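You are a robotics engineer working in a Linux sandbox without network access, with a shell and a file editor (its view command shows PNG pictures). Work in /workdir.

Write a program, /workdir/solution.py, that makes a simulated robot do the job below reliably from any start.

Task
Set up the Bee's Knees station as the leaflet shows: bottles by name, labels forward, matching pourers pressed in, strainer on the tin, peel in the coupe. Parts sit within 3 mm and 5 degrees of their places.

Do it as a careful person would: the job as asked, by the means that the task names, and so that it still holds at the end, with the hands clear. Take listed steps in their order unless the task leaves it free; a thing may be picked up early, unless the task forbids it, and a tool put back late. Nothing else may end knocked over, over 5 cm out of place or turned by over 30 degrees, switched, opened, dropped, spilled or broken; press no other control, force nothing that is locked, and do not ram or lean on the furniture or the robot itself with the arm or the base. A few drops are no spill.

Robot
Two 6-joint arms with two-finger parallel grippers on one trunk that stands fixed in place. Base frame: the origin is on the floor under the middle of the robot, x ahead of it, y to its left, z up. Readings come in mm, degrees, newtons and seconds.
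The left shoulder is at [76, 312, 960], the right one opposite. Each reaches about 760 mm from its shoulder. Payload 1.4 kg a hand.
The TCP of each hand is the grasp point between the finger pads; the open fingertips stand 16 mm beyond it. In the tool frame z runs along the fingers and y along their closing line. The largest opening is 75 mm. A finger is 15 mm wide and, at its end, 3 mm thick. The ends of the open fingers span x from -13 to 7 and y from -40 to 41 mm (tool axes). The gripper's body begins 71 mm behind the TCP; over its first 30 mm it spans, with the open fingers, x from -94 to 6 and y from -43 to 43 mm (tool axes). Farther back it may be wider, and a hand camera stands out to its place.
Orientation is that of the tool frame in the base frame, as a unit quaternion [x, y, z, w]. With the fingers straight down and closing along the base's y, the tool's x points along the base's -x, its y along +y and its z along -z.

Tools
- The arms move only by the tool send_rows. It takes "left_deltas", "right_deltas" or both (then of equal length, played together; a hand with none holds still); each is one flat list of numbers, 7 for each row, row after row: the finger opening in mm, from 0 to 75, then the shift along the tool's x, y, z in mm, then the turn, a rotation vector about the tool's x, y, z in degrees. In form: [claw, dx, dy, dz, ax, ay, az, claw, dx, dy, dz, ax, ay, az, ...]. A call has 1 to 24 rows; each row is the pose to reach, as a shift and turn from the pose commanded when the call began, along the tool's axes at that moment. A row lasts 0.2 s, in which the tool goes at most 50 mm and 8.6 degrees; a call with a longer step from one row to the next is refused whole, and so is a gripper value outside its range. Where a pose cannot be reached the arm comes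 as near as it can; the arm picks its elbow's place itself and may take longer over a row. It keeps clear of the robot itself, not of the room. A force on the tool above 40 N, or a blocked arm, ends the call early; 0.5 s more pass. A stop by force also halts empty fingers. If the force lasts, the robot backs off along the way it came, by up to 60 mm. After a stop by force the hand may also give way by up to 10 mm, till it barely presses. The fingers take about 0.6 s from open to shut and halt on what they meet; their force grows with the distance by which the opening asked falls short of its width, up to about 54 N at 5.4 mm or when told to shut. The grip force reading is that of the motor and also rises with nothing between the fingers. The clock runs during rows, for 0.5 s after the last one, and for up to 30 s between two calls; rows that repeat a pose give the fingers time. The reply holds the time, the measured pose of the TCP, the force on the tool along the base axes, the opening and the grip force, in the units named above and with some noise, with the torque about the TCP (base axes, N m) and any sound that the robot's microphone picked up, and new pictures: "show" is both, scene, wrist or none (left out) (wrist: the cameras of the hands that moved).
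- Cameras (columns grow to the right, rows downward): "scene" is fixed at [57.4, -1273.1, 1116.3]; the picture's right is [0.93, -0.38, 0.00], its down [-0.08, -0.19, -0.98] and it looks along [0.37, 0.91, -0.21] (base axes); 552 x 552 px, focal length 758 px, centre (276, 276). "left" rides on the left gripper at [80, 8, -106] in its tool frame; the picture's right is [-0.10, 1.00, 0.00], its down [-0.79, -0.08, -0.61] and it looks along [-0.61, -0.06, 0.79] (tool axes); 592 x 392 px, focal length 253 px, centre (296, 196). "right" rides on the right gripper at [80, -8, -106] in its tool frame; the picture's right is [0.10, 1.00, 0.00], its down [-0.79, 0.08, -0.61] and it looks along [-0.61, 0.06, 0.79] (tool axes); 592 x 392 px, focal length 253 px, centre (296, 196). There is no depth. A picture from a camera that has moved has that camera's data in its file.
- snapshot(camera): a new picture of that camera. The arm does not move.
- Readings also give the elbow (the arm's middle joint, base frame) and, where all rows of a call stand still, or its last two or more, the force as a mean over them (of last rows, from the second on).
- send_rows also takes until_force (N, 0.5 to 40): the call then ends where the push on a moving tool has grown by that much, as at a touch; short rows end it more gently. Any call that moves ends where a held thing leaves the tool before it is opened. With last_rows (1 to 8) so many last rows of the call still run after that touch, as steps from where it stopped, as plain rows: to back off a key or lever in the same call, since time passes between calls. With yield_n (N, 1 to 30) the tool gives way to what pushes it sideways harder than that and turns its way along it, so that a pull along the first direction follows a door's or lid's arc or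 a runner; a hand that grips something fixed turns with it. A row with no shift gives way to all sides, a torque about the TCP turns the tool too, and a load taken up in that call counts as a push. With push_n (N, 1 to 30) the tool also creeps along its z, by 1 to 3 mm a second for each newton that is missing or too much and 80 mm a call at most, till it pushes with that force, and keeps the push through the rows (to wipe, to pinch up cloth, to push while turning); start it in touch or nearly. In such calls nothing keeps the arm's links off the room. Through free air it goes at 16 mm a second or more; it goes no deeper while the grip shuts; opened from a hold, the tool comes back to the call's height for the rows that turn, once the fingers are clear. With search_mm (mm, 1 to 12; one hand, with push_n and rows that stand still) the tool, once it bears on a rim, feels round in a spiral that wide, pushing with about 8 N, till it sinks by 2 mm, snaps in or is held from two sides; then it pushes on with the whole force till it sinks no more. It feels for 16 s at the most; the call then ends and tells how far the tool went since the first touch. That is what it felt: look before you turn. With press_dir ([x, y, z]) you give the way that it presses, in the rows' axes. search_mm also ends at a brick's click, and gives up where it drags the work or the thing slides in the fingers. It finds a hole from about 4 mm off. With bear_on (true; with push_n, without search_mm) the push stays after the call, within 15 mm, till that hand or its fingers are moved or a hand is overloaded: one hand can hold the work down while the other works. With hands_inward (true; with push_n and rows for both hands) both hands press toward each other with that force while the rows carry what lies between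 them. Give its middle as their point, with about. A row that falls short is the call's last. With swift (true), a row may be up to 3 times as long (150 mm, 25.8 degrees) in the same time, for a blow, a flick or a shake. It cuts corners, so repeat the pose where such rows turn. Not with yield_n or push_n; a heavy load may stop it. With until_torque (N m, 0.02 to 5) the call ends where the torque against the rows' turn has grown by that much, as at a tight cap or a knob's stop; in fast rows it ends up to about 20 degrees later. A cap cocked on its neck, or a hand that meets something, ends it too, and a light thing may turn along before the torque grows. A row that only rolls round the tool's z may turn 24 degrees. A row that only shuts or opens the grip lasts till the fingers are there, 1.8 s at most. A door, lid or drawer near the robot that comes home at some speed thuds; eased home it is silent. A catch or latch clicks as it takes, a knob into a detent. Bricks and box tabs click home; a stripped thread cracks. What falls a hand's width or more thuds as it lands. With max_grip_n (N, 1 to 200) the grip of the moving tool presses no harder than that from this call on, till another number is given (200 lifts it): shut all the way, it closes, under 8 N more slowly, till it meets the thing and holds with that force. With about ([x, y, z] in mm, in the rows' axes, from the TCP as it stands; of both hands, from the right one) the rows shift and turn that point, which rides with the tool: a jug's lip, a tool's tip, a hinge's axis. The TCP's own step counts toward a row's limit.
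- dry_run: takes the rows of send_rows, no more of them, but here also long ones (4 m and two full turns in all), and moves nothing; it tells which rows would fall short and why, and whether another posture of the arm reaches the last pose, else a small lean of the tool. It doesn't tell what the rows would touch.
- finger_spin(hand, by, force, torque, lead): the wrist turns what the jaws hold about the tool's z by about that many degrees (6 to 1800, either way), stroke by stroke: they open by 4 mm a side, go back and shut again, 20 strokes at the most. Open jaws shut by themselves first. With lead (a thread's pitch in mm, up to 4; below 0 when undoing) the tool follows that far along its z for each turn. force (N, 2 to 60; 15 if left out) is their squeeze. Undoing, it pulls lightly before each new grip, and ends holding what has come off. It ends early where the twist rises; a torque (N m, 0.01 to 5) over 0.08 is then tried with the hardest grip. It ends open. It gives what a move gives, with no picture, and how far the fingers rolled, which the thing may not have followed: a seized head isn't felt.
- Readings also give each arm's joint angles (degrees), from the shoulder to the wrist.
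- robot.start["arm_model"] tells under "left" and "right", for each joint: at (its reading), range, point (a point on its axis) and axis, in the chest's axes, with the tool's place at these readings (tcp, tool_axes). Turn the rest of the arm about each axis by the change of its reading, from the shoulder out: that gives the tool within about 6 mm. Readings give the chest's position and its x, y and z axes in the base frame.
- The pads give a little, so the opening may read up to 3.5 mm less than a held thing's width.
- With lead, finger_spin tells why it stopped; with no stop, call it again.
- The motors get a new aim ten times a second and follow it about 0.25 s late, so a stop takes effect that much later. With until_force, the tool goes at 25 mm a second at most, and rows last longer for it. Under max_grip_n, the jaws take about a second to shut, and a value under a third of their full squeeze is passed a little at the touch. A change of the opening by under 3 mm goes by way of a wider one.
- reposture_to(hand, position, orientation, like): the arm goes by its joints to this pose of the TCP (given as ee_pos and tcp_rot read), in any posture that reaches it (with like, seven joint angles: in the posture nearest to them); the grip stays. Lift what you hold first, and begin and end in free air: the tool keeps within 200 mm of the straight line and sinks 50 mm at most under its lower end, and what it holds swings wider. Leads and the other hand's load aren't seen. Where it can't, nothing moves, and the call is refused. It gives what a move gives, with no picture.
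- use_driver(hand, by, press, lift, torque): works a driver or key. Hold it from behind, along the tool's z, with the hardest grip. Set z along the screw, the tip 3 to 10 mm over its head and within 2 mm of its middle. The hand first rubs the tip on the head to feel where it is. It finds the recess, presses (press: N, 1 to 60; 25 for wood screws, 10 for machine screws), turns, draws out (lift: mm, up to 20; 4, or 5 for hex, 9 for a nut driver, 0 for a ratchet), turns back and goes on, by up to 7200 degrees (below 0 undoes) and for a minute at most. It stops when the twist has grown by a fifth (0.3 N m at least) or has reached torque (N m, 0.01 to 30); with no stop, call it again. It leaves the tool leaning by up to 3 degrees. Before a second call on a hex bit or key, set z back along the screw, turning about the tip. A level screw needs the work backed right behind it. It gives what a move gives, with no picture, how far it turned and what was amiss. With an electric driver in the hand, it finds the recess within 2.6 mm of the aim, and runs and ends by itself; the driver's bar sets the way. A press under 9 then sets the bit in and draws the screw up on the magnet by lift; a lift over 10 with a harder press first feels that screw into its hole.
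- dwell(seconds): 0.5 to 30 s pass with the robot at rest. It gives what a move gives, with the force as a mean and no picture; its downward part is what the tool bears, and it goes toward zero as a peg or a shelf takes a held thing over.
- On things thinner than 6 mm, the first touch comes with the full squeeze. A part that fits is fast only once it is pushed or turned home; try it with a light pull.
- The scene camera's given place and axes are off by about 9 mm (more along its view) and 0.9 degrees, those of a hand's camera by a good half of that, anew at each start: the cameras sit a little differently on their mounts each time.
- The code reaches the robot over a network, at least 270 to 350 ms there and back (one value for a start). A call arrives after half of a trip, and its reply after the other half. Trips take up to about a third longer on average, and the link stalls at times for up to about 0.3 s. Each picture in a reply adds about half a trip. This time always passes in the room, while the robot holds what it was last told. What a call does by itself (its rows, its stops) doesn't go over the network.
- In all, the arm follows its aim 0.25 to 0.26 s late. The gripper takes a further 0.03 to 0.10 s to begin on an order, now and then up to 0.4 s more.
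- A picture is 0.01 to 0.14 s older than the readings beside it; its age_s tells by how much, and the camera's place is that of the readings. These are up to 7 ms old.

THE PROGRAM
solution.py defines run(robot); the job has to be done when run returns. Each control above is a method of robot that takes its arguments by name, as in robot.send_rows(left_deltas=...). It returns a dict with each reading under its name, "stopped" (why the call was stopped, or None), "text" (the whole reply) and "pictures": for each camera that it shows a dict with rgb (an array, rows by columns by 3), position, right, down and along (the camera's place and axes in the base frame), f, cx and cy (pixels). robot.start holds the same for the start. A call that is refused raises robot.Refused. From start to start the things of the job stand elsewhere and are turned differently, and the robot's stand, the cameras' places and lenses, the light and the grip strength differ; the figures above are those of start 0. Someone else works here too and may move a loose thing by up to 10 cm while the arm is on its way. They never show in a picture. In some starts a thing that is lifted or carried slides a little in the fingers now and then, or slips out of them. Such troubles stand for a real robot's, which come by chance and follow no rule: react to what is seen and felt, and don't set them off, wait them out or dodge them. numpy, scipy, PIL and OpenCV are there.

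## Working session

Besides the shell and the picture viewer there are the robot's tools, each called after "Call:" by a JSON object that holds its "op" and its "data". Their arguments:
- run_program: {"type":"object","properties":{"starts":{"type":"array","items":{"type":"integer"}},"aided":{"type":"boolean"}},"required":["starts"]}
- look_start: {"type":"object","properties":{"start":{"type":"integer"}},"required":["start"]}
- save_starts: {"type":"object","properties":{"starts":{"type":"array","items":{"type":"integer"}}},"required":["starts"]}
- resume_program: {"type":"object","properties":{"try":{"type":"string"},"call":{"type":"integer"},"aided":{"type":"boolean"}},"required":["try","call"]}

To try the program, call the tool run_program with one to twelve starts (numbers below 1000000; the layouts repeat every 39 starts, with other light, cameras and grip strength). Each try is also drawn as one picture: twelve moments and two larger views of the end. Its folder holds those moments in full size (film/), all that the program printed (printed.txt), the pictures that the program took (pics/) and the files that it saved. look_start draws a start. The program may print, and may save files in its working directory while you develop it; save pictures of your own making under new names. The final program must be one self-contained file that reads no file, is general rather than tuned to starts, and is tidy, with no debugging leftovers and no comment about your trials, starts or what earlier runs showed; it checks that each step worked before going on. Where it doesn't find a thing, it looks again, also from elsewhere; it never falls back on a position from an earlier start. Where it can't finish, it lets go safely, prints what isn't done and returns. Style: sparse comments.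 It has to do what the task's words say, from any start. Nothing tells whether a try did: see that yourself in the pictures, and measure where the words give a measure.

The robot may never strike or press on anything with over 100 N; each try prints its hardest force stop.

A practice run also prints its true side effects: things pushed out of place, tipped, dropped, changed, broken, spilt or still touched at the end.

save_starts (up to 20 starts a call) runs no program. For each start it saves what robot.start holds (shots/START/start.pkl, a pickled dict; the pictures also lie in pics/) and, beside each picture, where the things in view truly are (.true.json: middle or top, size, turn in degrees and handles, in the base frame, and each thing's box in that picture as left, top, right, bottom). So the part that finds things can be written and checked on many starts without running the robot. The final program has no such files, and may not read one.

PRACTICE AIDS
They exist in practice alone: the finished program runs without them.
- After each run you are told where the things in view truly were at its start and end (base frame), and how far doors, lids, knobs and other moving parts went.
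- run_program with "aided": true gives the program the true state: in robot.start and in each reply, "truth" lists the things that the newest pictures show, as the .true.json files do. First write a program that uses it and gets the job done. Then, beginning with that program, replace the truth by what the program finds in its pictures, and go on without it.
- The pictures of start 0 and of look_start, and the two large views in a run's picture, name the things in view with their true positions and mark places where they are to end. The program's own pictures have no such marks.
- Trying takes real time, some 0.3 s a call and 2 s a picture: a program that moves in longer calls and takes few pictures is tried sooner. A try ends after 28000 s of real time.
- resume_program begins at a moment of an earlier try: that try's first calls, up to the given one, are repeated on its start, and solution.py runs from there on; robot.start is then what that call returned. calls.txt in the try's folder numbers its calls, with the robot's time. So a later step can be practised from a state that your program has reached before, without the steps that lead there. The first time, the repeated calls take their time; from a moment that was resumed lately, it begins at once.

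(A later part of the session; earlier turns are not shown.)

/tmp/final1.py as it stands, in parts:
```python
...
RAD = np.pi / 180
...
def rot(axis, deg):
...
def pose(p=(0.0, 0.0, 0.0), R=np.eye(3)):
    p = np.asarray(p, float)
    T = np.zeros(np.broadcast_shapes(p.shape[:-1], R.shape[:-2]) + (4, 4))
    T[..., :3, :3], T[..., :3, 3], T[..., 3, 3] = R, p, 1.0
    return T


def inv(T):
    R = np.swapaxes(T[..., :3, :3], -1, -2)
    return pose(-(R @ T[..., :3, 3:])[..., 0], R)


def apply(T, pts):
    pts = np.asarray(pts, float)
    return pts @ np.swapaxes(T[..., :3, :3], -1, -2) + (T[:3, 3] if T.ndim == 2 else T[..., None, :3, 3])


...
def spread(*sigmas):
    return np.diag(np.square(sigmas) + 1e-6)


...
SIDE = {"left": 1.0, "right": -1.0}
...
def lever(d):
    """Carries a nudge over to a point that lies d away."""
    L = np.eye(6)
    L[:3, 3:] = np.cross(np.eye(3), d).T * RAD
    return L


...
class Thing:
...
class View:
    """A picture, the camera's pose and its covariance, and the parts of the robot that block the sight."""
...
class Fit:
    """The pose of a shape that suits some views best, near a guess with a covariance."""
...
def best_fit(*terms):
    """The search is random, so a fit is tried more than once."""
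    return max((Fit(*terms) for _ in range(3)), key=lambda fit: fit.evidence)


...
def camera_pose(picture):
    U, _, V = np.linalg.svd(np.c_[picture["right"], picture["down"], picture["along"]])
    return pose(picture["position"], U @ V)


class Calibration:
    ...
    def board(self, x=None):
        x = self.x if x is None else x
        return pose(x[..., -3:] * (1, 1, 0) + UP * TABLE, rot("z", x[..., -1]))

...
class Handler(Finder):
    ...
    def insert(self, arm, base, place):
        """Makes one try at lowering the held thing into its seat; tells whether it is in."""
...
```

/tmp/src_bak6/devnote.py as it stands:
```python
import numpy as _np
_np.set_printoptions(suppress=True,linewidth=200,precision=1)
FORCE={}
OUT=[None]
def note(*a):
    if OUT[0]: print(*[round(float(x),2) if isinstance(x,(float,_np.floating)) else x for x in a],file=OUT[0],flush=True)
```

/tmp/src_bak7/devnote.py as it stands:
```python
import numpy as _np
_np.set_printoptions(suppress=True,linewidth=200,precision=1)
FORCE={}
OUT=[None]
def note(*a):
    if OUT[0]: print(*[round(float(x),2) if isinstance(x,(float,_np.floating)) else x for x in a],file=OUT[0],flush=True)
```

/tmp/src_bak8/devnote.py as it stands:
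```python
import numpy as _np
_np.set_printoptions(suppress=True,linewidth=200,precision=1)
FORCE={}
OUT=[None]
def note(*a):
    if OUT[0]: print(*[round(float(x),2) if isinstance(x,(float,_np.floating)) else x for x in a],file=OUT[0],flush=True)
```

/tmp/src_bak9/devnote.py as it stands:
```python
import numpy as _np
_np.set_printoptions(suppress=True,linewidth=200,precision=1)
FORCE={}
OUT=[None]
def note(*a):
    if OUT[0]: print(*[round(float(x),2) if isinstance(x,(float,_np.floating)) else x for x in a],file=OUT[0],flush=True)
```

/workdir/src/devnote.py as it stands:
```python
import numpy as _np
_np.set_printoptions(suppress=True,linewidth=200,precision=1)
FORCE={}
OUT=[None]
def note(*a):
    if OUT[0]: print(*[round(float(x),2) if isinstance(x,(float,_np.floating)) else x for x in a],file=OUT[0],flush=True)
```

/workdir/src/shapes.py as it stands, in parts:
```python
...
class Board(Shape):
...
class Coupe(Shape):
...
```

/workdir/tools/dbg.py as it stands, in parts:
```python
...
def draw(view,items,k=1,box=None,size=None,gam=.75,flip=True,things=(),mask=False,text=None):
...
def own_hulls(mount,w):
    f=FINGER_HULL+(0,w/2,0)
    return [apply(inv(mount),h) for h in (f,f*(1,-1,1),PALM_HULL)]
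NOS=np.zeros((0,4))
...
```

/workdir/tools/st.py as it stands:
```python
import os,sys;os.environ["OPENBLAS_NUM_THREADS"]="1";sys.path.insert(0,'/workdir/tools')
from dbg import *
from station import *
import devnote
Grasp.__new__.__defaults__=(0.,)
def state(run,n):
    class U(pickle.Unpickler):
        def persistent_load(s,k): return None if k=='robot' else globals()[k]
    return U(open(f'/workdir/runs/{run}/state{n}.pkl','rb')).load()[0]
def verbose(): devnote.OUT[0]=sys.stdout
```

View /tmp/m2.png

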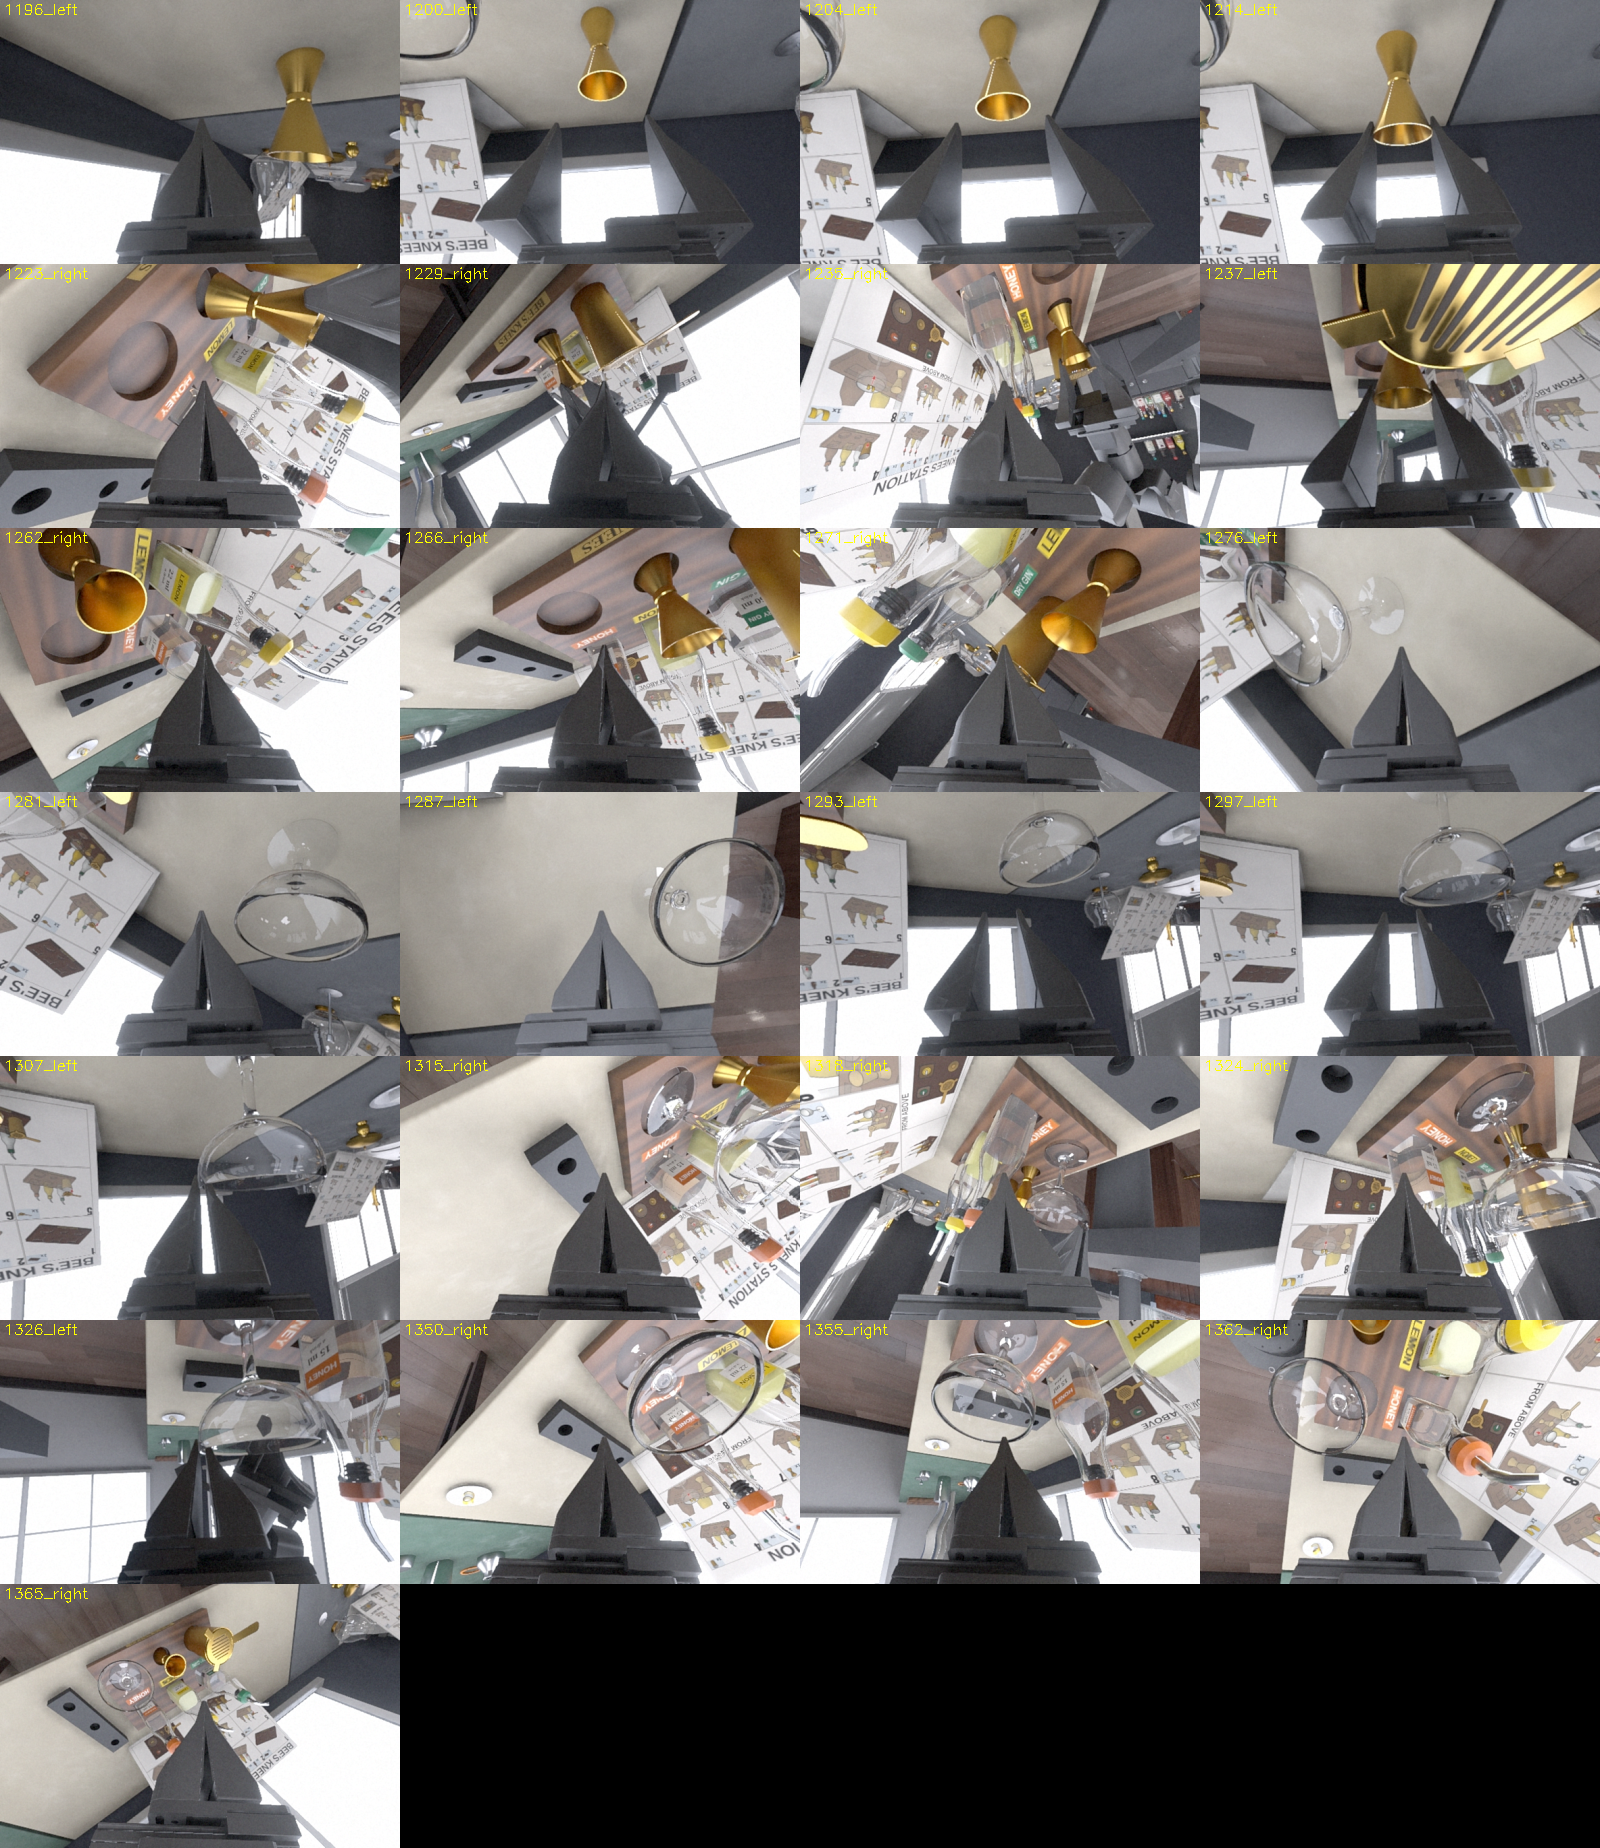

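```bash
cd /workdir; cat > tools/al.py <<'E'
import sys,glob,os
run,a,b=sys.argv[1],int(sys.argv[2]),int(sys.argv[3])
ns=sorted(int(os.path.basename(f).split('_')[0]) for f in glob.glob(f'/workdir/runs/{run}/pics/*.png'))
ns=[n for n in ns if n>0]
L=[l.split() for l in open(f'/workdir/runs/{run}/calls.txt') if l[0].isdigit()]
sn=[i for i,l in enumerate(L) if l[3]=='snapshot']
print(len(ns),len(sn))
m=dict(zip(sn[::-1],ns[::-1]))
ia=[i for i in m if m[i]==a][0]; ib=[i for i in m if m[i]==b][0]
print(' | '.join(f"{L[i][0]} {float(L[i][1])-float(L[i-1][1]):.1f} {L[i][3][:4]}{' '+str(m[i]) if i in m else ''}" for i in range(ia,ib+1)))
E
python tools/al.py 046_start1027 1354 1376; python tools/al.py 046_start1014 1293 1355; python tools/al.py 046_start1014 1214 1262;  cat src/watch.py | sed -n 1,120p
```

```text
330 330
1283 0.4 snap 1354 | 1284 1.5 send | 1285 1.2 send | 1286 1.3 dwel | 1287 0.4 snap 1358 | 1288 1.5 send | 1289 1.0 send | 1290 1.0 send | 1291 2.3 send | 1292 2.1 send | 1293 1.2 send | 1294 1.4 send | 1295 1.2 send | 1296 1.3 dwel | 1297 0.3 snap 1368 | 1298 3.9 send | 1299 1.2 repo | 1300 3.1 send | 1301 1.3 dwel | 1302 0.3 snap 1373 | 1303 4.8 send | 1304 1.3 dwel | 1305 0.3 snap 1376
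337 337
1223 0.4 snap 1293 | 1224 1.6 send | 1225 1.3 send | 1226 1.3 dwel | 1227 0.3 snap 1297 | 1228 1.6 send | 1229 1.2 send | 1230 1.0 send | 1231 2.5 send | 1232 1.9 send | 1233 1.4 send | 1234 1.3 send | 1235 1.2 send | 1236 1.4 dwel | 1237 0.3 snap 1307 | 1238 4.1 send | 1239 4.7 send | 1240 2.3 send | 1241 1.4 send | 1242 1.1 send | 1243 4.0 send | 1244 1.4 dwel | 1245 0.4 snap 1315 | 1246 5.6 send | 1247 1.3 dwel | 1248 0.3 snap 1318 | 1249 2.5 send | 1250 3.6 send | 1251 2.0 send | 1252 2.0 send | 1253 1.3 dwel | 1254 0.4 snap 1324 | 1255 1.5 dwel | 1256 0.4 snap 1326 | 1257 1.7 send | 1258 1.1 send | 1259 1.1 send | 1260 1.1 send | 1261 1.1 send | 1262 1.1 send | 1263 1.1 send | 1264 1.2 send | 1265 1.0 send | 1266 1.2 send | 1267 1.1 send | 1268 1.2 send | 1269 1.1 send | 1270 1.0 send | 1271 1.4 send | 1272 1.1 send | 1273 1.6 send | 1274 4.2 send | 1275 2.1 send | 1276 3.8 send | 1277 3.6 send | 1278 4.1 send | 1279 1.3 dwel | 1280 0.4 snap 1350 | 1281 2.5 send | 1282 2.4 send | 1283 2.5 send | 1284 1.3 dwel | 1285 0.3 snap 1355
337 337
1146 0.3 snap 1214 | 1147 4.3 send | 1148 3.5 send | 1149 2.6 send | 1150 2.3 send | 1151 1.3 send | 1152 1.2 send | 1153 4.6 send | 1154 1.4 dwel | 1155 0.3 snap 1223 | 1156 2.3 send | 1157 2.9 send | 1158 3.0 send | 1159 1.9 send | 1160 1.3 dwel | 1161 0.3 snap 1229 | 1162 2.9 send | 1163 4.3 send | 1164 3.3 send | 1165 1.4 dwel | 1166 0.4 snap 1235 | 1167 1.5 dwel | 1168 0.4 snap 1237 | 1169 1.5 send | 1170 1.1 send | 1171 1.0 send | 1172 1.2 send | 1173 1.0 send | 1174 1.1 send | 1175 1.1 send | 1176 1.2 send | 1177 1.3 send | 1178 1.0 send | 1179 1.2 send | 1180 1.1 send | 1181 1.1 send | 1182 1.1 send | 1183 1.0 send | 1184 1.1 send | 1185 1.2 send | 1186 1.7 send | 1187 4.7 send | 1188 2.1 send | 1189 2.2 send | 1190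 4.9 send | 1191 4.8 send | 1192 1.3 dwel | 1193 0.5 snap 1262
from scene import *
# ---------------------------------------------------------------- looking


class Watch(Scene):
    """Takes pictures with the hand cameras and places them by the board."""

    def __init__(self, robot, things):
        self.calibration = Calibration()
        super().__init__([Arm(robot, hand, self.calibration) for hand in SIDE], things)
        self.board = self.things["board"]

    def go(self, arm, choices):
        """Takes an arm to the first of some postures that it can get to."""
        for attempt in range(5):
            try:
                return arm.travel(self.route(arm, choices[0], attempt > 2 or len(choices) == 1))
            except Slip:
                raise
            except Trouble as trouble:
                note("  barred", trouble, choices[0])
                choices = [q for q in choices if np.abs(q - choices[0]).max() > 25] or choices
            if attempt > 1:
                self.hazards = {thing: (*area, top - 25) for thing, (*area, top) in self.hazards.items()}
        raise Trouble(f"the {arm.hand} arm has no free way")

    def park(self, arm):
        q = np.array([50 * SIDE[arm.hand], -12, 88, 75, 0, 0])
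        if np.abs(arm.q - q).max() > 3:
            self.go(arm, [q])

    def make_way(self, arm):
        """Parks the other arm if it can be done, and first this one if that is what bars it."""
        with contextlib.suppress(Trouble):
            return self.park(self.other(arm))
        if not arm.held and not arm.near:
            self.park(arm)
            self.park(self.other(arm))

    def develop(self, arm, shot):
        """Makes a view of a picture, and gives with it the terms of the calibration."""
        T, H, S = self.calibration.camera(shot)
        finger = FINGER_HULL + (0, shot.width / 2, 0)
        own = [apply(inv(arm.mount()), hull) for hull in (finger, finger * (1, -1, 1), PALM_HULL)]
        return View(shot.picture, T, np.zeros((6, 6)), own, shot.spheres), H, S

    def on_board(self, thing):
        return (np.abs(apply(inv(self.board.pose), thing.pose[:3, 3])) < self.board.shape.half)[:2].all()

    def follow_board(self):
        for thing in self.known(self.board, *(arm.held for arm in self.arms)):
            if self.on_board(thing):
                thing.pose = self.calibration.board() @ inv(self.board.pose) @ thing.pose
        self.board.pose = self.calibration.board()

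    def clearness(self, arm, shot):
        view, _, S = self.develop(arm, shot)
        return best_fit(self.board.shape, self.board.pose, S, [view], self.known(self.board)).quality

    def register(self, arm, shot):
        """Places a picture by the board, where that is in it, and learns the arm's errors from it."""
        view, H, S = self.develop(arm, shot)
        fit = best_fit(self.board.shape, self.board.pose, S, [view], self.known(self.board))
        miss = offset(self.board.pose, fit.pose)
        view.on_board = fit.seen > 40 and fit.quality > 0.35 and miss @ np.linalg.solve(S, miss) < 36
        note("  look", arm.hand, "board", fit.seen, fit.quality, np.sqrt(miss @ np.linalg.solve(S, miss)), miss)
        if view.on_board:
            self.calibration.learn(H, S, fit.pose, fit.cov)
            self.follow_board()
            view.pose, S = self.board.pose @ inv(fit.pose) @ view.pose, fit.cov
        L = lever(view.pose[:3, 3] - self.board.pose[:3, 3])
        view.cov = L @ S @ L.T
        self.audit(view)
        return view

    def audit(self, view):
        """Casts doubt on the things that a view does not show where they should be."""
        shifts = RNG.normal(size=(150, 6)) * (2, 2, 1.5, 0, 0, 0)
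        for thing in self.known(self.things["leaflet"], *(arm.held for arm in self.arms)):
            skin, others = apply(thing.pose, thing.shape.skin()[::2]), self.known(thing)
            if norm(thing.middle() - view.pose[:3, 3]) > 420 or view.shows(skin, others).mean() < 0.6:
                continue
            trace = Trace(view, thing.shape, thing.pose, spread(2, 2, 2, 0, 0, 0), others)
            if len(trace.weight) > 20:
                score = trace.agreement(shifts, 1.0).max() / trace.weight.sum()
                thing.doubt = max(thing.doubt + (0.2 - score) / 0.08, min(thing.doubt, 0.0))
                note("  doubt", thing.name, score, thing.doubt) if score < 0.2 else 0
                if thing.doubt > 1 and not self.on_board(thing):
                    self.keep_off(thing)

    def pin(self, view, thing):
        """Corrects the place of a view by a thing in it."""
        L = lever(thing.pose[:3, 3] - view.pose[:3, 3])
        S, view.cov = L @ view.cov @ L.T + spread(0.5, 0.5, 0.5, 0.1, 0.1, 0.1), np.zeros((6, 6))
        fit = Fit(thing.shape, thing.pose, S, [view], self.known(thing))
        note("  pin", thing.name, fit.seen, fit.quality, offset(thing.pose, fit.pose))
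        if fit.quality > 0.2:
            view.pose, S = thing.pose @ inv(fit.pose) @ view.pose, fit.cov
        L = lever(view.pose[:3, 3] - thing.pose[:3, 3])
        view.cov = L @ S @ L.T

    def look(self, arm):
        return self.register(arm, arm.snapshot(self.other(arm)))

    def look_at(self, arm, *wish, **details):
        arm.claw = 0.0
        self.go(arm, self.vantage(arm, *wish, **details))
        return arm.snapshot(self.other(arm))

    def find_board(self, arm):
        guesses = np.column_stack(grid(np.arange(250, 640, 55), np.arange(-275, 280, 55), TABLE))
        guesses = guesses[np.argsort(norm(guesses - (430, 0, TABLE)))]
        for x, y, tilt in ((360, 110, 10), (380, 20, 25), (290, 170, 4)):
            arm.claw = 0.0
            self.go(arm, [arm.solve(pose([x, y * SIDE[arm.hand], 1020], aim(-10 * SIDE[arm.hand], tilt)))[0]])
            shot = arm.snapshot(self.other(arm))
            view = self.develop(arm, shot)[0]
            for guess in pose(guesses, rot("z", -90)):
                fit = Fit(self.board.shape, guess, spread(20, 20, 12, 2.5, 2.5, 7), [view], self.known(self.board))
                if fit.seen > 90 and fit.quality > 0.45:
```

```bash
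cd /workdir; cat src/vision.py; cat tools/dbg.py
```

```text
from shapes import *
# ---------------------------------------------------------------- fitting shapes to pictures


def lever(d):
    """Carries a nudge over to a point that lies d away."""
    L = np.eye(6)
    L[:3, 3:] = np.cross(np.eye(3), d).T * RAD
    return L


def sample(image, uv):
    uv = np.clip(uv, -9999, 9999).astype(np.float32)
    return cv2.remap(image, uv[..., 0], uv[..., 1], cv2.INTER_LINEAR, borderMode=cv2.BORDER_REPLICATE)


class Thing:
    def __init__(self, name, shape, T=None):
        self.name, self.shape, self.pose = name, shape, T
        self.doubt, self.shunned, self.fast = 0.0, [], False

    def middle(self):
        return apply(self.pose, self.shape.middle)

    def gap(self, points, within):
        """Distance of points from the thing; exact only where it is less than within."""
        p = apply(inv(self.pose), points)
        gap = box_gap(p, self.shape.middle, self.shape.half)
        near = gap < within
        if near.any():
            gap[near] = np.maximum(gap[near], self.shape.gap(p[near]))
        return gap

    def hides(self, points, eye):
        back = inv(self.pose)
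        p = apply(back, points)
        ray = apply(back, eye) - p
        length = norm(ray)
        ray = ray / length[:, None] + 1e-9
        ends = (np.array(self.shape.bounds)[:, None] - p) / ray
        first, last = np.maximum(ends.min(0).max(1), 3.0), np.minimum(ends.max(0).min(1), length)
        hit = last > first
        if hit.any():
            t = np.linspace(first[hit], last[hit], 24)
            gap = self.shape.gap(p[hit] + t[..., None] * ray[hit])
            hit[hit] = (gap < np.minimum(t[1] - t[0], 2.0) / 2).any(0)
        return hit


def in_sight(points, eye, spheres, things):
    ray, centres = points - eye, spheres[:, :3] - eye
    length, ray = norm(ray)[:, None], unit(ray)

    def passes(centres, radii):
        along = ray @ centres.T
        t = np.clip(along, 0, length)
        return (centres ** 2).sum(1) - 2 * t * along + t * t > radii ** 2

    seen = passes(centres, spheres[:, 3] + 2.5).all(1)
    for thing in things:
        near = seen & ~passes(thing.middle()[None] - eye, norm(thing.shape.half))[:, 0]
        if near.any():
            seen[near] = ~thing.hides(points[near], eye)
    return seen


class View:
    """A picture, the camera's pose and its covariance, and the parts of the robot that block the sight."""

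    def __init__(self, picture, T, cov, own, spheres):
        self.rgb, self.pose, self.cov, self.spheres = picture["rgb"], T, cov, spheres
        self.f, self.centre = picture["f"], np.array([picture["cx"], picture["cy"]]) - 0.5
        self.open = np.zeros(self.rgb.shape[:2], np.uint8)
        self.open[3:-3, 3:-3] = 1
        for corners in own:
            cv2.fillConvexPoly(self.open, cv2.convexHull(np.int32(self.pixels(corners) + 0.5)), 0)
        self.open = cv2.erode(self.open, np.ones((5, 5), np.uint8))
        self.image = cv2.GaussianBlur(np.float32(self.rgb * picture["gains"]), (0, 0), 0.6)

    def pixels(self, local):
        return local[..., :2] / np.maximum(local[..., 2:], 1e-3) * self.f + self.centre

    def project(self, points):
        return self.pixels(apply(inv(self.pose), points))

    def shows(self, points, things=()):
        seen = sample(self.open, self.project(points)[None])[0] > 0
        if seen.any():
            seen[seen] = in_sight(points[seen], self.pose[:3, 3], self.spheres, things)
        return seen

    def colours(self, points):
        return sample(self.image, self.project(points)[None])[0]

    def from_above(self, image, corner, step, size, z):
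        """An image of this view laid on a level plane, with rows along x and columns along y."""
        K = np.array([[self.f, 0, self.centre[0]], [0, self.f, self.centre[1]], [0, 0, 1]])
        H = K @ inv(self.pose)[:3] @ [[0, step, corner[0]], [step, 0, corner[1]], [0, 0, z], [0, 0, 1]]
        return cv2.warpPerspective(image, H, (size[1], size[0]), flags=cv2.INTER_LINEAR | cv2.WARP_INVERSE_MAP)


class Trace:
    """How much a picture looks like an edge, at half-pixel steps across each edge point of a shape."""

    def __init__(self, view, shape, T, cov, things, reach=None):
        self.view = view
        rows = shape.edges(apply(inv(T), view.pose[:3, 3]))
        rows = rows[view.shows(apply(T, rows[:, :3]), things)] if len(rows) else rows
        P, m, contrast = apply(T, rows[:, :3]), rows[:, 3:6] @ T[:3, :3].T, rows[:, 6:9]
        self.rows, self.weight = rows, rows[:, 9]
        if not len(rows):
            return
        local, n = apply(inv(view.pose), P), (m @ view.pose[:3, :3])[:, :2]
        self.J = np.c_[m, np.cross(P - T[:3, 3], m) * RAD] * (view.f / local[:, 2] / norm(n))[:, None]
        L, depth = lever(T[:3, 3] - view.pose[:3, 3]), np.r_[P.mean(0) - view.pose[:3, 3], 0, 0, 0] * shape.size_error
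        self.cov = L @ view.cov @ L.T + np.outer(depth, depth) + 1e-6 * np.eye(6)
        sigma = np.sqrt(((self.J @ (cov + self.cov)) * self.J).sum(1))
        self.reach = reach or int(min(2.5 * np.percentile(sigma, 90) + 5, 60))
        self.steps = np.arange(-self.reach, self.reach + 0.1, 0.5)
        self.uv, self.n = view.pixels(local), unit(n)
        wide = np.arange(-self.reach - 0.5, self.reach + 0.6, 0.5)
        at, side = self.uv[:, None] + wide[:, None] * self.n[:, None], self.n[:, None, ::-1] * (1.4, -1.4)
        before, middle, after = (sample(view.image, at + k * side) for k in (-1, 0, 1))
        colour = (before + middle + after) / 3
        change, skew = colour[:, 2:] - colour[:, :-2], norm(after - before)[:, 1:-1] / 4.8
        signed = np.maximum((change * unit(contrast)[:, None]).sum(2), 0)
        self.strength = np.where(contrast.any(1)[:, None], signed, norm(change)) / 1.73
        floor = 2.0 + 0.02 * colour[:, 1:-1].mean(2)
        self.edge = self.strength ** 2 / (self.strength ** 2 + floor ** 2 + 6 * skew ** 2)

    def agreement(self, nudges, blur):
        """Evidence for each nudge of the shape, over what the clutter round it gives."""
        near = ndimage.gaussian_filter1d(ndimage.maximum_filter1d(self.edge, 2 * int(blur) + 1), 1.5 * blur)
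        near = near - 0.7 * ndimage.uniform_filter1d(near, 2 * int(5 * blur + 6) + 1)
        near[:, [0, -1]] = 0
        index = np.clip(2 * (nudges @ self.J.T + self.reach) + 0.5, 0, len(self.steps) - 1).astype(int)
        return near[np.arange(len(near)), index] @ self.weight

    def match(self, x, sigma):
        """The edges nearest to the nudged shape, and how far each is trusted."""
        a, b, c = self.strength[:, :-2], self.strength[:, 1:-1], self.strength[:, 2:]
        at = self.steps[1:-1] + np.clip(0.25 * (a - c) / np.minimum(a - 2 * b + c, -1e-6), -0.25, 0.25)
        trust = ((b >= a) & (b > c)) * self.edge[:, 1:-1] / (1 + ((at - (self.J @ x)[:, None]) / sigma) ** 2 / 3) ** 2
        best = np.arange(len(at)), (trust * np.sqrt(b)).argmax(1)
        return at[best], trust[best] * self.weight


class Fit:
    """The pose of a shape that suits some views best, near a guess with a covariance."""

    def __init__(self, shape, guess, cov, views, things=(), rounds=3):
        self.pose, self.cov, self.seen, self.quality, self.evidence = guess, cov, 0.0, 0.0, 0.0
        root = np.linalg.cholesky(cov)
        for scale in (1.0, 0.3, 0.0)[:rounds]:
            traces = [Trace(view, shape, self.pose, cov * scale ** 2, things) for view in views]
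            self.traces = [t for t in traces if len(t.weight) > 5]
            if not self.traces:
                self.seen = self.quality = self.evidence = 0.0
                return
            mean = offset(self.pose, guess)
            x = self.search(mean, root, scale) if scale else np.zeros(6)
            self.pose = nudge(self.pose, self.polish(x, mean, np.linalg.inv(cov)))

    def search(self, mean, root, scale):
        J = np.vstack([t.J for t in self.traces]) @ root
        power, axes = np.linalg.eigh(J.T @ J / len(J))
        pixels, basis = np.sqrt(np.maximum(power, 1e-9)), root @ axes
        gain = min(1.0, 150 / sum(t.weight.sum() for t in self.traces))
        slack = [np.sqrt(((t.J @ t.cov) * t.J).sum(1).mean()) for t in self.traces]
        centre, best = np.linalg.solve(basis, mean), np.zeros((1, 6))
        blur, width = 0.6, np.full(6, scale)
        while np.prod(np.maximum(1.5 * scale * pixels / blur, 1)) > 1200:
            blur *= 1.2
        while True:
            z = best[RNG.integers(len(best), size=1200)] + RNG.normal(size=(1200, 6)) * width
            z = np.vstack([best, z])
            score = sum(t.agreement(z @ basis.T, max(blur, 0.7 * s)) for t, s in zip(self.traces, slack))
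            best = z[np.argsort(0.5 * ((z - centre) ** 2).sum(1) - gain * score)[:20]]
            if blur < 0.55:
                return basis @ best[0]
            width, blur = np.minimum(width * 0.8, blur / pixels), max(blur * 0.65, 0.5)

    def polish(self, x, mean, prior):
        own = np.zeros((len(self.traces), 6))
        for sigma in (1.3, 1.0, 0.8, 0.6, 0.5, 0.5):
            parts, found = [], 0.0
            for t, e in zip(self.traces, own):
                at, trust = t.match(x + e, sigma)
                found, t.trust = found + trust.sum(), trust
                trust = trust / sigma ** 2 / max(1.0, trust.sum() / 60)
                H = t.J.T @ (trust[:, None] * t.J)
                fade = np.linalg.inv(np.eye(6) + H @ t.cov)
                parts.append((fade @ H, fade @ t.J.T @ (trust * at)))
            self.cov = np.linalg.inv(prior + sum(H for H, _ in parts))
            x = self.cov @ (prior @ mean + sum(b for _, b in parts))
            own = [t.cov @ (b - H @ x) for t, (H, b) in zip(self.traces, parts)]
        self.cov = (self.cov + self.cov.T) / 2
        self.seen = sum(t.weight.sum() for t in self.traces)
        self.quality = found / self.seen
        self.evidence = sum(t.agreement(x + e, 0.6) for t, e in zip(self.traces, own))
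        return x

    def completeness(self):
        """The share of edges that was found in the worse half, upper or lower, of the shape."""
        if not self.traces:
            return 0.0
        z, weight, trust = np.vstack([np.c_[t.rows[:, 2], t.weight, t.trust] for t in self.traces]).T
        return min(trust[half].sum() / weight[half].sum() for half in np.array_split(np.argsort(z), 2))


def best_fit(*terms):
    """The search is random, so a fit is tried more than once."""
    return max((Fit(*terms) for _ in range(3)), key=lambda fit: fit.evidence)
import sys,pickle,time
sys.path.insert(0,'/workdir/src');sys.path.insert(0,'/workdir/tools')
from body import *
from mont import mont
np.set_printoptions(suppress=True,linewidth=200,precision=2)
def meas(r,h): return pose(r[h+'_ee_pos'],Rot.from_quat(r[h+'_tcp_rot']).as_matrix())
def draw(view,items,k=1,box=None,size=None,gam=.75,flip=True,things=(),mask=False,text=None):
    "items: (shape,T)"
    if box=='auto':
        s,T=items[0];uv=view.project(apply(T,np.stack(grid(*zip(*s.bounds)),1)));c=(uv.min(0)+uv.max(0))/2;h=min((uv.max(0)-uv.min(0)).max()/2+3,260)
        box=(c[0]-h,c[1]-h);k=size/2/h;W=H=size
    else: box=(0,0);W,H=int(592*k),int(392*k)
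    M=np.array([[k,0,-k*box[0]],[0,k,-k*box[1]]],float)
    if flip: M=-M+[[0,0,W-1],[0,0,H-1]]
    src=(255*(view.rgb[:,:,::-1]/255.)**gam).astype(np.uint8)
    if mask: src[...,2][view.open==0]|=64
    im=cv2.warpAffine(src,M,(W,H),flags=cv2.INTER_CUBIC)
    for s,T in items:
        t=Trace(view,s,T,np.zeros((6,6)),[o for o in things if o.shape is not s],4)
        if not len(t.weight): continue
        at,tr=t.match(np.zeros(6),.5)
        for u,w in zip(t.uv,tr/t.weight):
            p=np.int32(np.round(M@np.r_[u,1]))
            cv2.rectangle(im,tuple(p),tuple(p+(k>1.6)),(0,255,0) if w>.3 else (0,0,255),-1)
    if text: cv2.putText(im,text,(3,12),0,.4,(255,0,255),1)
    return im
def own_hulls(mount,w):
    f=FINGER_HULL+(0,w/2,0)
    return [apply(inv(mount),h) for h in (f,f*(1,-1,1),PALM_HULL)]
NOS=np.zeros((0,4))
NAMES={'station board':'board','gin service bottle':'gin bottle','lemon service bottle':'lemon bottle','honey service bottle':'honey bottle','gold shaking tin':'tin','gold strainer':'strainer','gold jigger':'jigger','service coupe':'coupe','lemon peel curl':'peel','green pourer':'green pourer','yellow pourer':'yellow pourer','orange pourer':'orange pourer','pourer holder':'holder','peel dish':'dish','station leaflet':'leaflet'}
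def shape_of(n):
    if 'bottle' in n:
        b=Bottle(*dict(gin=((-0.35,0.14),(-0.03,-0.05)),lemon=((0.11,0.9),(-0.05,0.2)),honey=((0.41,0.25),(0.13,0.07)))[n.split()[0]]);b.faces[0]=5;return b
    if 'pourer' in n: return Pourer(*dict(green=(158,.4),yellow=(50,.7),orange=(16,.6))[n.split()[0]])
    return globals()[n.split()[-1].capitalize()]()
def true_pose(t):
    n=NAMES.get(t['name'],'leaflet');R=rot('z',t['yaw'])
    off={'pourer':(-1,0,41.5),'strainer':(37.5,0,6),'peel':(0,0,8)}.get(n.split()[-1],(0,0,t['size'][2]/2))
    return pose(t['centre']-R@off,R)
def load_views(run):
    V,tr=pickle.load(open(f'v/views_{run}.pkl','rb'))
    for v in V: v.image=cv2.GaussianBlur(v.rgb.astype(np.float32),(0,0),.6)
    th={}
    for t in tr:
        n=NAMES.get(t['name']) or ('leaflet' if 'leaflet' in t['name'] and abs(t['centre'][1])<300 else None)
        if n: th[n]=Thing(n,shape_of(n),true_pose(t))
    return V,th

def one_view(run,d):
    v=View.__new__(View);v.__dict__.update(d);v.rgb=cv2.imread(f'/workdir/runs/{run}/view{d["n"]}.png')[:,:,::-1].copy()
    v.open=np.unpackbits(d['open']).reshape(392,592);v.image=cv2.GaussianBlur(np.float32(v.rgb*d.get('gains',1.)),(0,0),.6)
    if 'f' not in d:
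        import glob,json
        j=json.load(open(sorted(f for f in glob.glob(f'/workdir/runs/{run}/pics/*_{v.hand}.json'))[0]));j=j.get('camera',j)
        v.f,v.centre=j['f'],np.array([j['cx'],j['cy']])-.5
    return v
def load_run(run,a=0,b=1e9):
    "views and true things of a dev run"
    D,calls=pickle.load(open(f'/workdir/runs/{run}/log.pkl','rb'))
    return [one_view(run,d) for d in sorted(D,key=lambda d:d['n']) if a<=d['n']<=b],calls
def true_things(truth):
    return {NAMES[k]:Thing(NAMES[k],shape_of(NAMES[k]),true_pose(t)) for k,t in truth.items() if k in NAMES}
```

```bash
cd /workdir; cat >> tools/st.py <<'E'
import json,glob
def pic_view(run,n,board=None):
    f=glob.glob(f'/workdir/runs/{run}/pics/{n:03d}_*.png')[0];j=json.load(open(f[:-4]+'.json'))
    j['rgb']=cv2.imread(f)[:,:,::-1].copy();j['gains']=1.
    hand='left' if 'left' in f else 'right';s=SIDE[hand]
    mount=pose([80,8*s,-106],np.array([[-.1*s,1,0],[-.79,-.08*s,-.61],[-.61,-.06*s,.79]]).T)
    u,_,vt=np.linalg.svd(mount[:3,:3]);mount[:3,:3]=u@vt
    v=View(j,camera_pose(j),np.zeros((6,6)),own_hulls(mount,0),NOS);v.n=n
    if board is not None:
        L=lever(board.pose[:3,3]-v.pose[:3,3])
        S=L@spread(6,6,6,3,3,3)@L.T
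        fit=max((best_fit(board.shape,board.pose,S,[v],[]) for _ in range(3)),key=lambda f:f.evidence)
        v.pose=board.pose@inv(fit.pose)@v.pose;v.q=fit.quality;v.seen=fit.seen
        L=lever(v.pose[:3,3]-board.pose[:3,3]);v.cov=L@fit.cov@L.T
    return v
E
ls shots | head -30; python - <<'E'
import json,glob
for f in glob.glob('/workdir/shots/0/pics/*.true.json')[:3]:
    for t in json.load(open(f)) if isinstance(json.load(open(f)),list) else json.load(open(f))['things']:
        if 'board' in t['name']: print(t)
E
```

```text
0
1
10
11
12
13
14
15
16
17
18
19
2
20
21
22
23
24
25
26
27
28
29
3
30
31
32
33
34
35
{'name': 'station board', 'centre': [480.0, -45.0, 752.0], 'size': [300.0, 200.0, 24.0], 'yaw': -90.0, 'tilt': 0, 'foot_top_z': [740.0, 764.0], 'box': [157, 296, 320, 364]}
{'name': 'station board', 'centre': [480.0, -45.0, 752.0], 'size': [300.0, 200.0, 24.0], 'yaw': -90.0, 'tilt': 0, 'foot_top_z': [740.0, 764.0], 'box': [230, 128, 450, 256]}
{'name': 'station board', 'centre': [480.0, -45.0, 752.0], 'size': [300.0, 200.0, 24.0], 'yaw': -90.0, 'tilt': 0, 'foot_top_z': [740.0, 764.0], 'box': [0, 193, 147, 289]}
```

```bash
cd /workdir; cat > /tmp/a1.py <<'E'
import sys;sys.path.insert(0,'/workdir/tools')
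from st import *
board=Thing('board',Board(),pose([480,-45,740],rot('z',-90)))
run='046_start1014'
V={n:pic_view(run,n,board) for n in (1315,1318,1324,1326,1350,1355,1362,1365)}
print({n:(round(v.q,2),round(v.seen)) for n,v in V.items()})
c=Coupe();ims=[]
for ns,T in (((1315,1318,1324,1326),pose([430,-140,772])),((1350,1355,1362,1365),pose([430,-140,755]))):
    vs=[V[n] for n in ns]
    fits=[Fit(c,T,spread(4,4,4,7,7,.01),vs,[board]) for _ in range(8)]
    for f in fits: print(round(f.evidence),round(f.quality,2),f.pose[:3,3],f.pose[:2,2]/RAD,apply(f.pose,c.middle))
    f=max(fits,key=lambda f:f.evidence)
    ims+=[draw(v,[(c,f.pose),(board.shape,board.pose)],box='auto',size=400) for v in vs]
cv2.imwrite('/tmp/m.png',np.vstack([np.hstack(ims[:4]),np.hstack(ims[4:])]))
pickle.dump(V,open('/tmp/v1014.pkl','wb'))
E
python /tmp/a1.py
```

```text
{1315: (np.float64(0.3), 177), 1318: (np.float64(0.34), 152), 1324: (np.float64(0.35), 207), 1326: (np.float64(0.12), 59), 1350: (np.float64(0.19), 110), 1355: (np.float64(0.23), 75), 1362: (np.float64(0.41), 77), 1365: (np.float64(0.31), 198)}
48 0.27 [ 430.94 -141.48  771.71] [-0.02  0.49] [ 430.91 -140.97  830.71]
47 0.27 [ 430.97 -141.52  771.76] [-0.05  0.47] [ 430.92 -141.04  830.76]
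51 0.27 [ 430.88 -141.28  771.56] [-0.1   0.57] [ 430.78 -140.7   830.55]
49 0.26 [ 430.86 -141.    771.45] [-0.33  0.69] [ 430.51 -140.29  830.45]
47 0.27 [ 430.99 -141.57  771.77] [-0.06  0.5 ] [ 430.93 -141.05  830.77]
50 0.27 [ 430.91 -141.38  771.64] [-0.06  0.53] [ 430.85 -140.84  830.64]
48 0.27 [ 430.92 -141.56  771.73] [-0.02  0.52] [ 430.9  -141.03  830.72]
49 0.27 [ 430.94 -141.53  771.73] [-0.03  0.51] [ 430.91 -141.    830.73]
106 0.37 [ 431.8  -139.35  756.67] [-11.34  -4.7 ] [ 420.12 -144.19  814.3 ]
106 0.39 [ 431.16 -141.91  756.64] [-11.21  -3.42] [ 419.61 -145.43  814.4 ]
109 0.4 [ 431.34 -141.86  756.69] [-11.24  -3.56] [ 419.77 -145.52  814.43]
108 0.4 [ 431.53 -141.64  756.87] [-11.37  -3.57] [ 419.82 -145.32  814.58]
107 0.4 [ 431.37 -141.7   756.87] [-11.3   -3.54] [ 419.74 -145.35  814.6 ]
113 0.4 [ 431.32 -139.49  757.14] [-11.24  -4.72] [ 419.74 -144.35  814.79]
115 0.39 [ 431.48 -139.39  757.16] [-11.35  -4.68] [ 419.79 -144.21  814.79]
106 0.39 [ 431.92 -141.7   757.14] [-11.7   -3.52] [ 419.88 -145.33  814.78]
```

View /tmp/m.png

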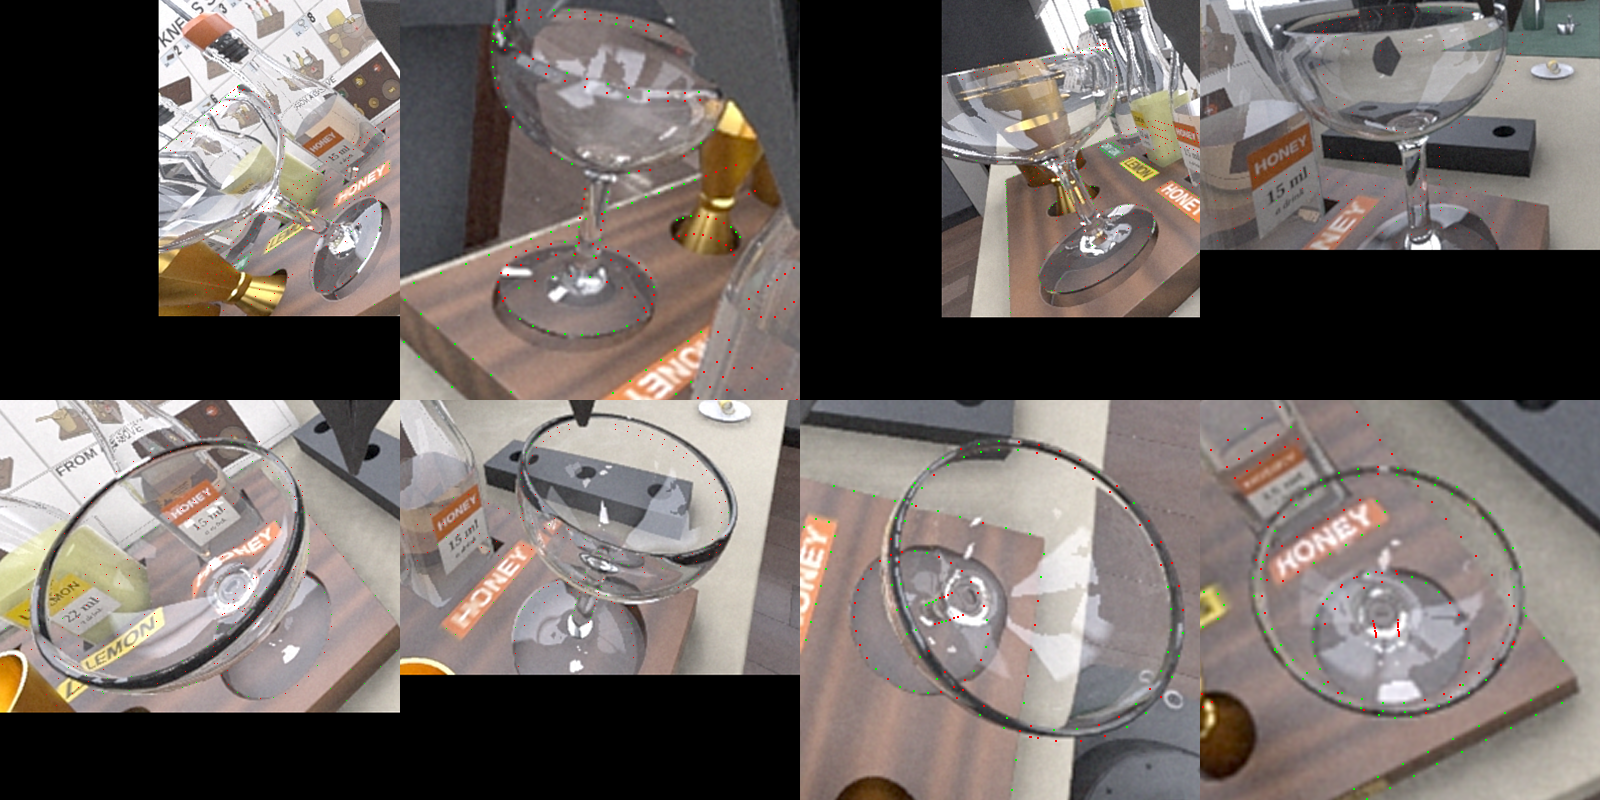

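```bash
cd /workdir; for f in runs/0[1-4]*/notes.txt; do r=$(basename $(dirname $f)); case $r in 038*|041*|043*|044*|045*|039*|040*) continue;; esac; grep -h "slipped out" $f | sed "s/^/$r /"; done | awk '{print $1,$4,$5}' | tr '\n' ';'; echo; cat runs/0[2-4]*/notes.txt | grep "^MOVE" | awk '{print $2}' | sort | uniq -c; grep -h -A60 "^MOVE coupe" runs/03[345]*/notes.txt runs/042*/notes.txt | grep -E "gripped|slid" | awk '{printf "%s; ", $0} NR>70{exit}'
```

```text
029_start21 jigger slipped;031_start15 strainer slipped;031_start25 strainer slipped;031_start31 strainer slipped;032_start30 strainer slipped;034_start33 honey bottle;034_start36 honey bottle;035_start0 honey bottle;035_start16 tin slipped;035_start18 strainer slipped;035_start19 jigger slipped;
     89 coupe
    113 gin
    145 green
    111 honey
    106 jigger
    115 lemon
    166 orange
     91 peel
    153 strainer
    111 tin
    151 yellow
 gripped 3.4 4.0;   slid [ 0.   1.6 -0.7 -0.  -0.  -0.3];   slid [-0.9  1.3 -2.  -0.3  1.5 -0.2];  gripped 4.6 4.0;   slid [-1.8  4.4 -2.2 -0.7 -1.2  0.2];   slid [-0.8  3.8 -2.7  0.6 -1.3  0.2];  gripped 4.5 4.0;   slid [-0.4 -0.5 -1.  -0.   0.7 -0. ];   slid [ 0.8  0.6 -1.  -0.5  0.1 -0. ];  gripped 3.6 4.0;   slid [ 0.   0.9 -1.6 -0.1  0.2  0. ];   slid [ 0.3 -0.3 -1.4  0.3  0.4  0. ];  gripped 3.8 4.0;   slid [-0.2  0.4 -2.6  0.8  0.1  0.2];   slid [ 1.5 -0.1 -0.7 -0.2  0.8  0.1];  gripped 3.7 4.0;   slid [-0.4  2.2 -2.2 -0.9 -0.9 -0.1];   slid [ 0.9  1.3 -1.5 -0.8 -1.6 -0.2];   slid [ 0.7  2.9 -0.3 -2.2 -1.4 -0.1];  gripped 4.0 4.0;   slid [ 0.3  0.6 -0.8 -0.2  0.   0.1];   slid [ 0.5  0.1 -0.8  0.2  0.5  0.1];  gripped 4.7 4.0;   slid [-0.8  2.5 -0.6 -0.4  0.7 -0. ];   slid [-0.4  0.6 -0.9 -0.3  1.1 -0. ];   slid [-0.2  0.7 -0.4  0.2  2.4 -0. ];  gripped 4.4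 4.0;   slid [ 0.2  0.3 -1.6 -0.4  0.7  0.3];   slid [ 1.5 -1.3 -1.3  0.2  0.3  0.3];  gripped 3.1 4.0;   slid [ 0.3  0.6 -0.7 -0.8  1.9 -0. ];   slid [ 0.2  1.3  4.6 -1.   4.1  0. ];   slid [-0.2  1.   4.8 -1.4  4.  -0. ];  gripped 4.6 4.0;   slid [-0.  -0.4 -1.3 -0.3 -0.2 -0. ];   slid [ 3.4  1.6  2.   0.7 -1.1 -0. ];   slid [ 2.9  2.4  2.8  0.1 -1.5  0. ];  gripped 4.2 4.0;   slid [-0.1  0.6 -1.3  0.1 -0.1 -0. ];   slid [ 1.4  1.1 -0.6 -0.5 -0.1 -0. ];  gripped 2.6 4.0;   slid [ 0.1  1.8 -1.  -0.   0.  -0. ];   slid [ 0.2  1.9  3.4 -1.9  2.  -0. ];   slid [-0.5  2.7  4.3 -2.1  1.8 -0. ];  gripped 3.3 4.0;   slid [ 1.4  3.2 -1.   0.1  0.9 -0.3];   slid [ 1.9  2.6 -0.7  0.6  1.1 -0.3];  gripped 4.2 4.0;   slid [-0.2  0.4 -2.  -0.2 -0.1 -0.1];   slid [-1.9 -0.3 -0.  -0.6  1.1 -0.1];  gripped 4.4 4.0;   slid [ 1.5 -0.3 -2.  -1.1  1.6  0. ];   slid [ 0.5  0.7 -1.3 -0.9  1.6  0. ];  gripped 3.4 4.0;   slid [-0.1  0.9 -1.4 -0.3 -0.2  0.2];   slid [-2.  -0.5 -1.5  0.4 -1.3  0.2];  gripped 4.2 4.0;   slid [ 0.1  1.  -1.2 -0.5 -0.1 -0.1];   slid [-1.7  1.   0.1 -1.  -0.1 -0.1];  gripped 4.6 4.0;   slid [ 0.4  0.8 -1.4 -0.3 -0.4 -0.1];   slid [-0.2  1.3 -3.  -0.6 -0.3 -0.1];  gripped 2.8 4.0;   slid [ 0.8  5.  -0.8 -1.3 -0.4 -0.1];   slid [-0.9  3.  -1.3 -0.8 -0.2 -0.1];  gripped 4.5 4.0;   slid [ 0.5  0.7 -0.4 -0.4 -0.5 -0.4];   slid [-0.8  1.7 -0.   0.7  0.1 -0.4];  gripped 2.9 4.0;   slid [-4.1  1.3  1.4 -1.1 -6.3 -0. ];   slid [-3.2  2.9  1.5 -1.5 -5.7 -0. ]; 
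```

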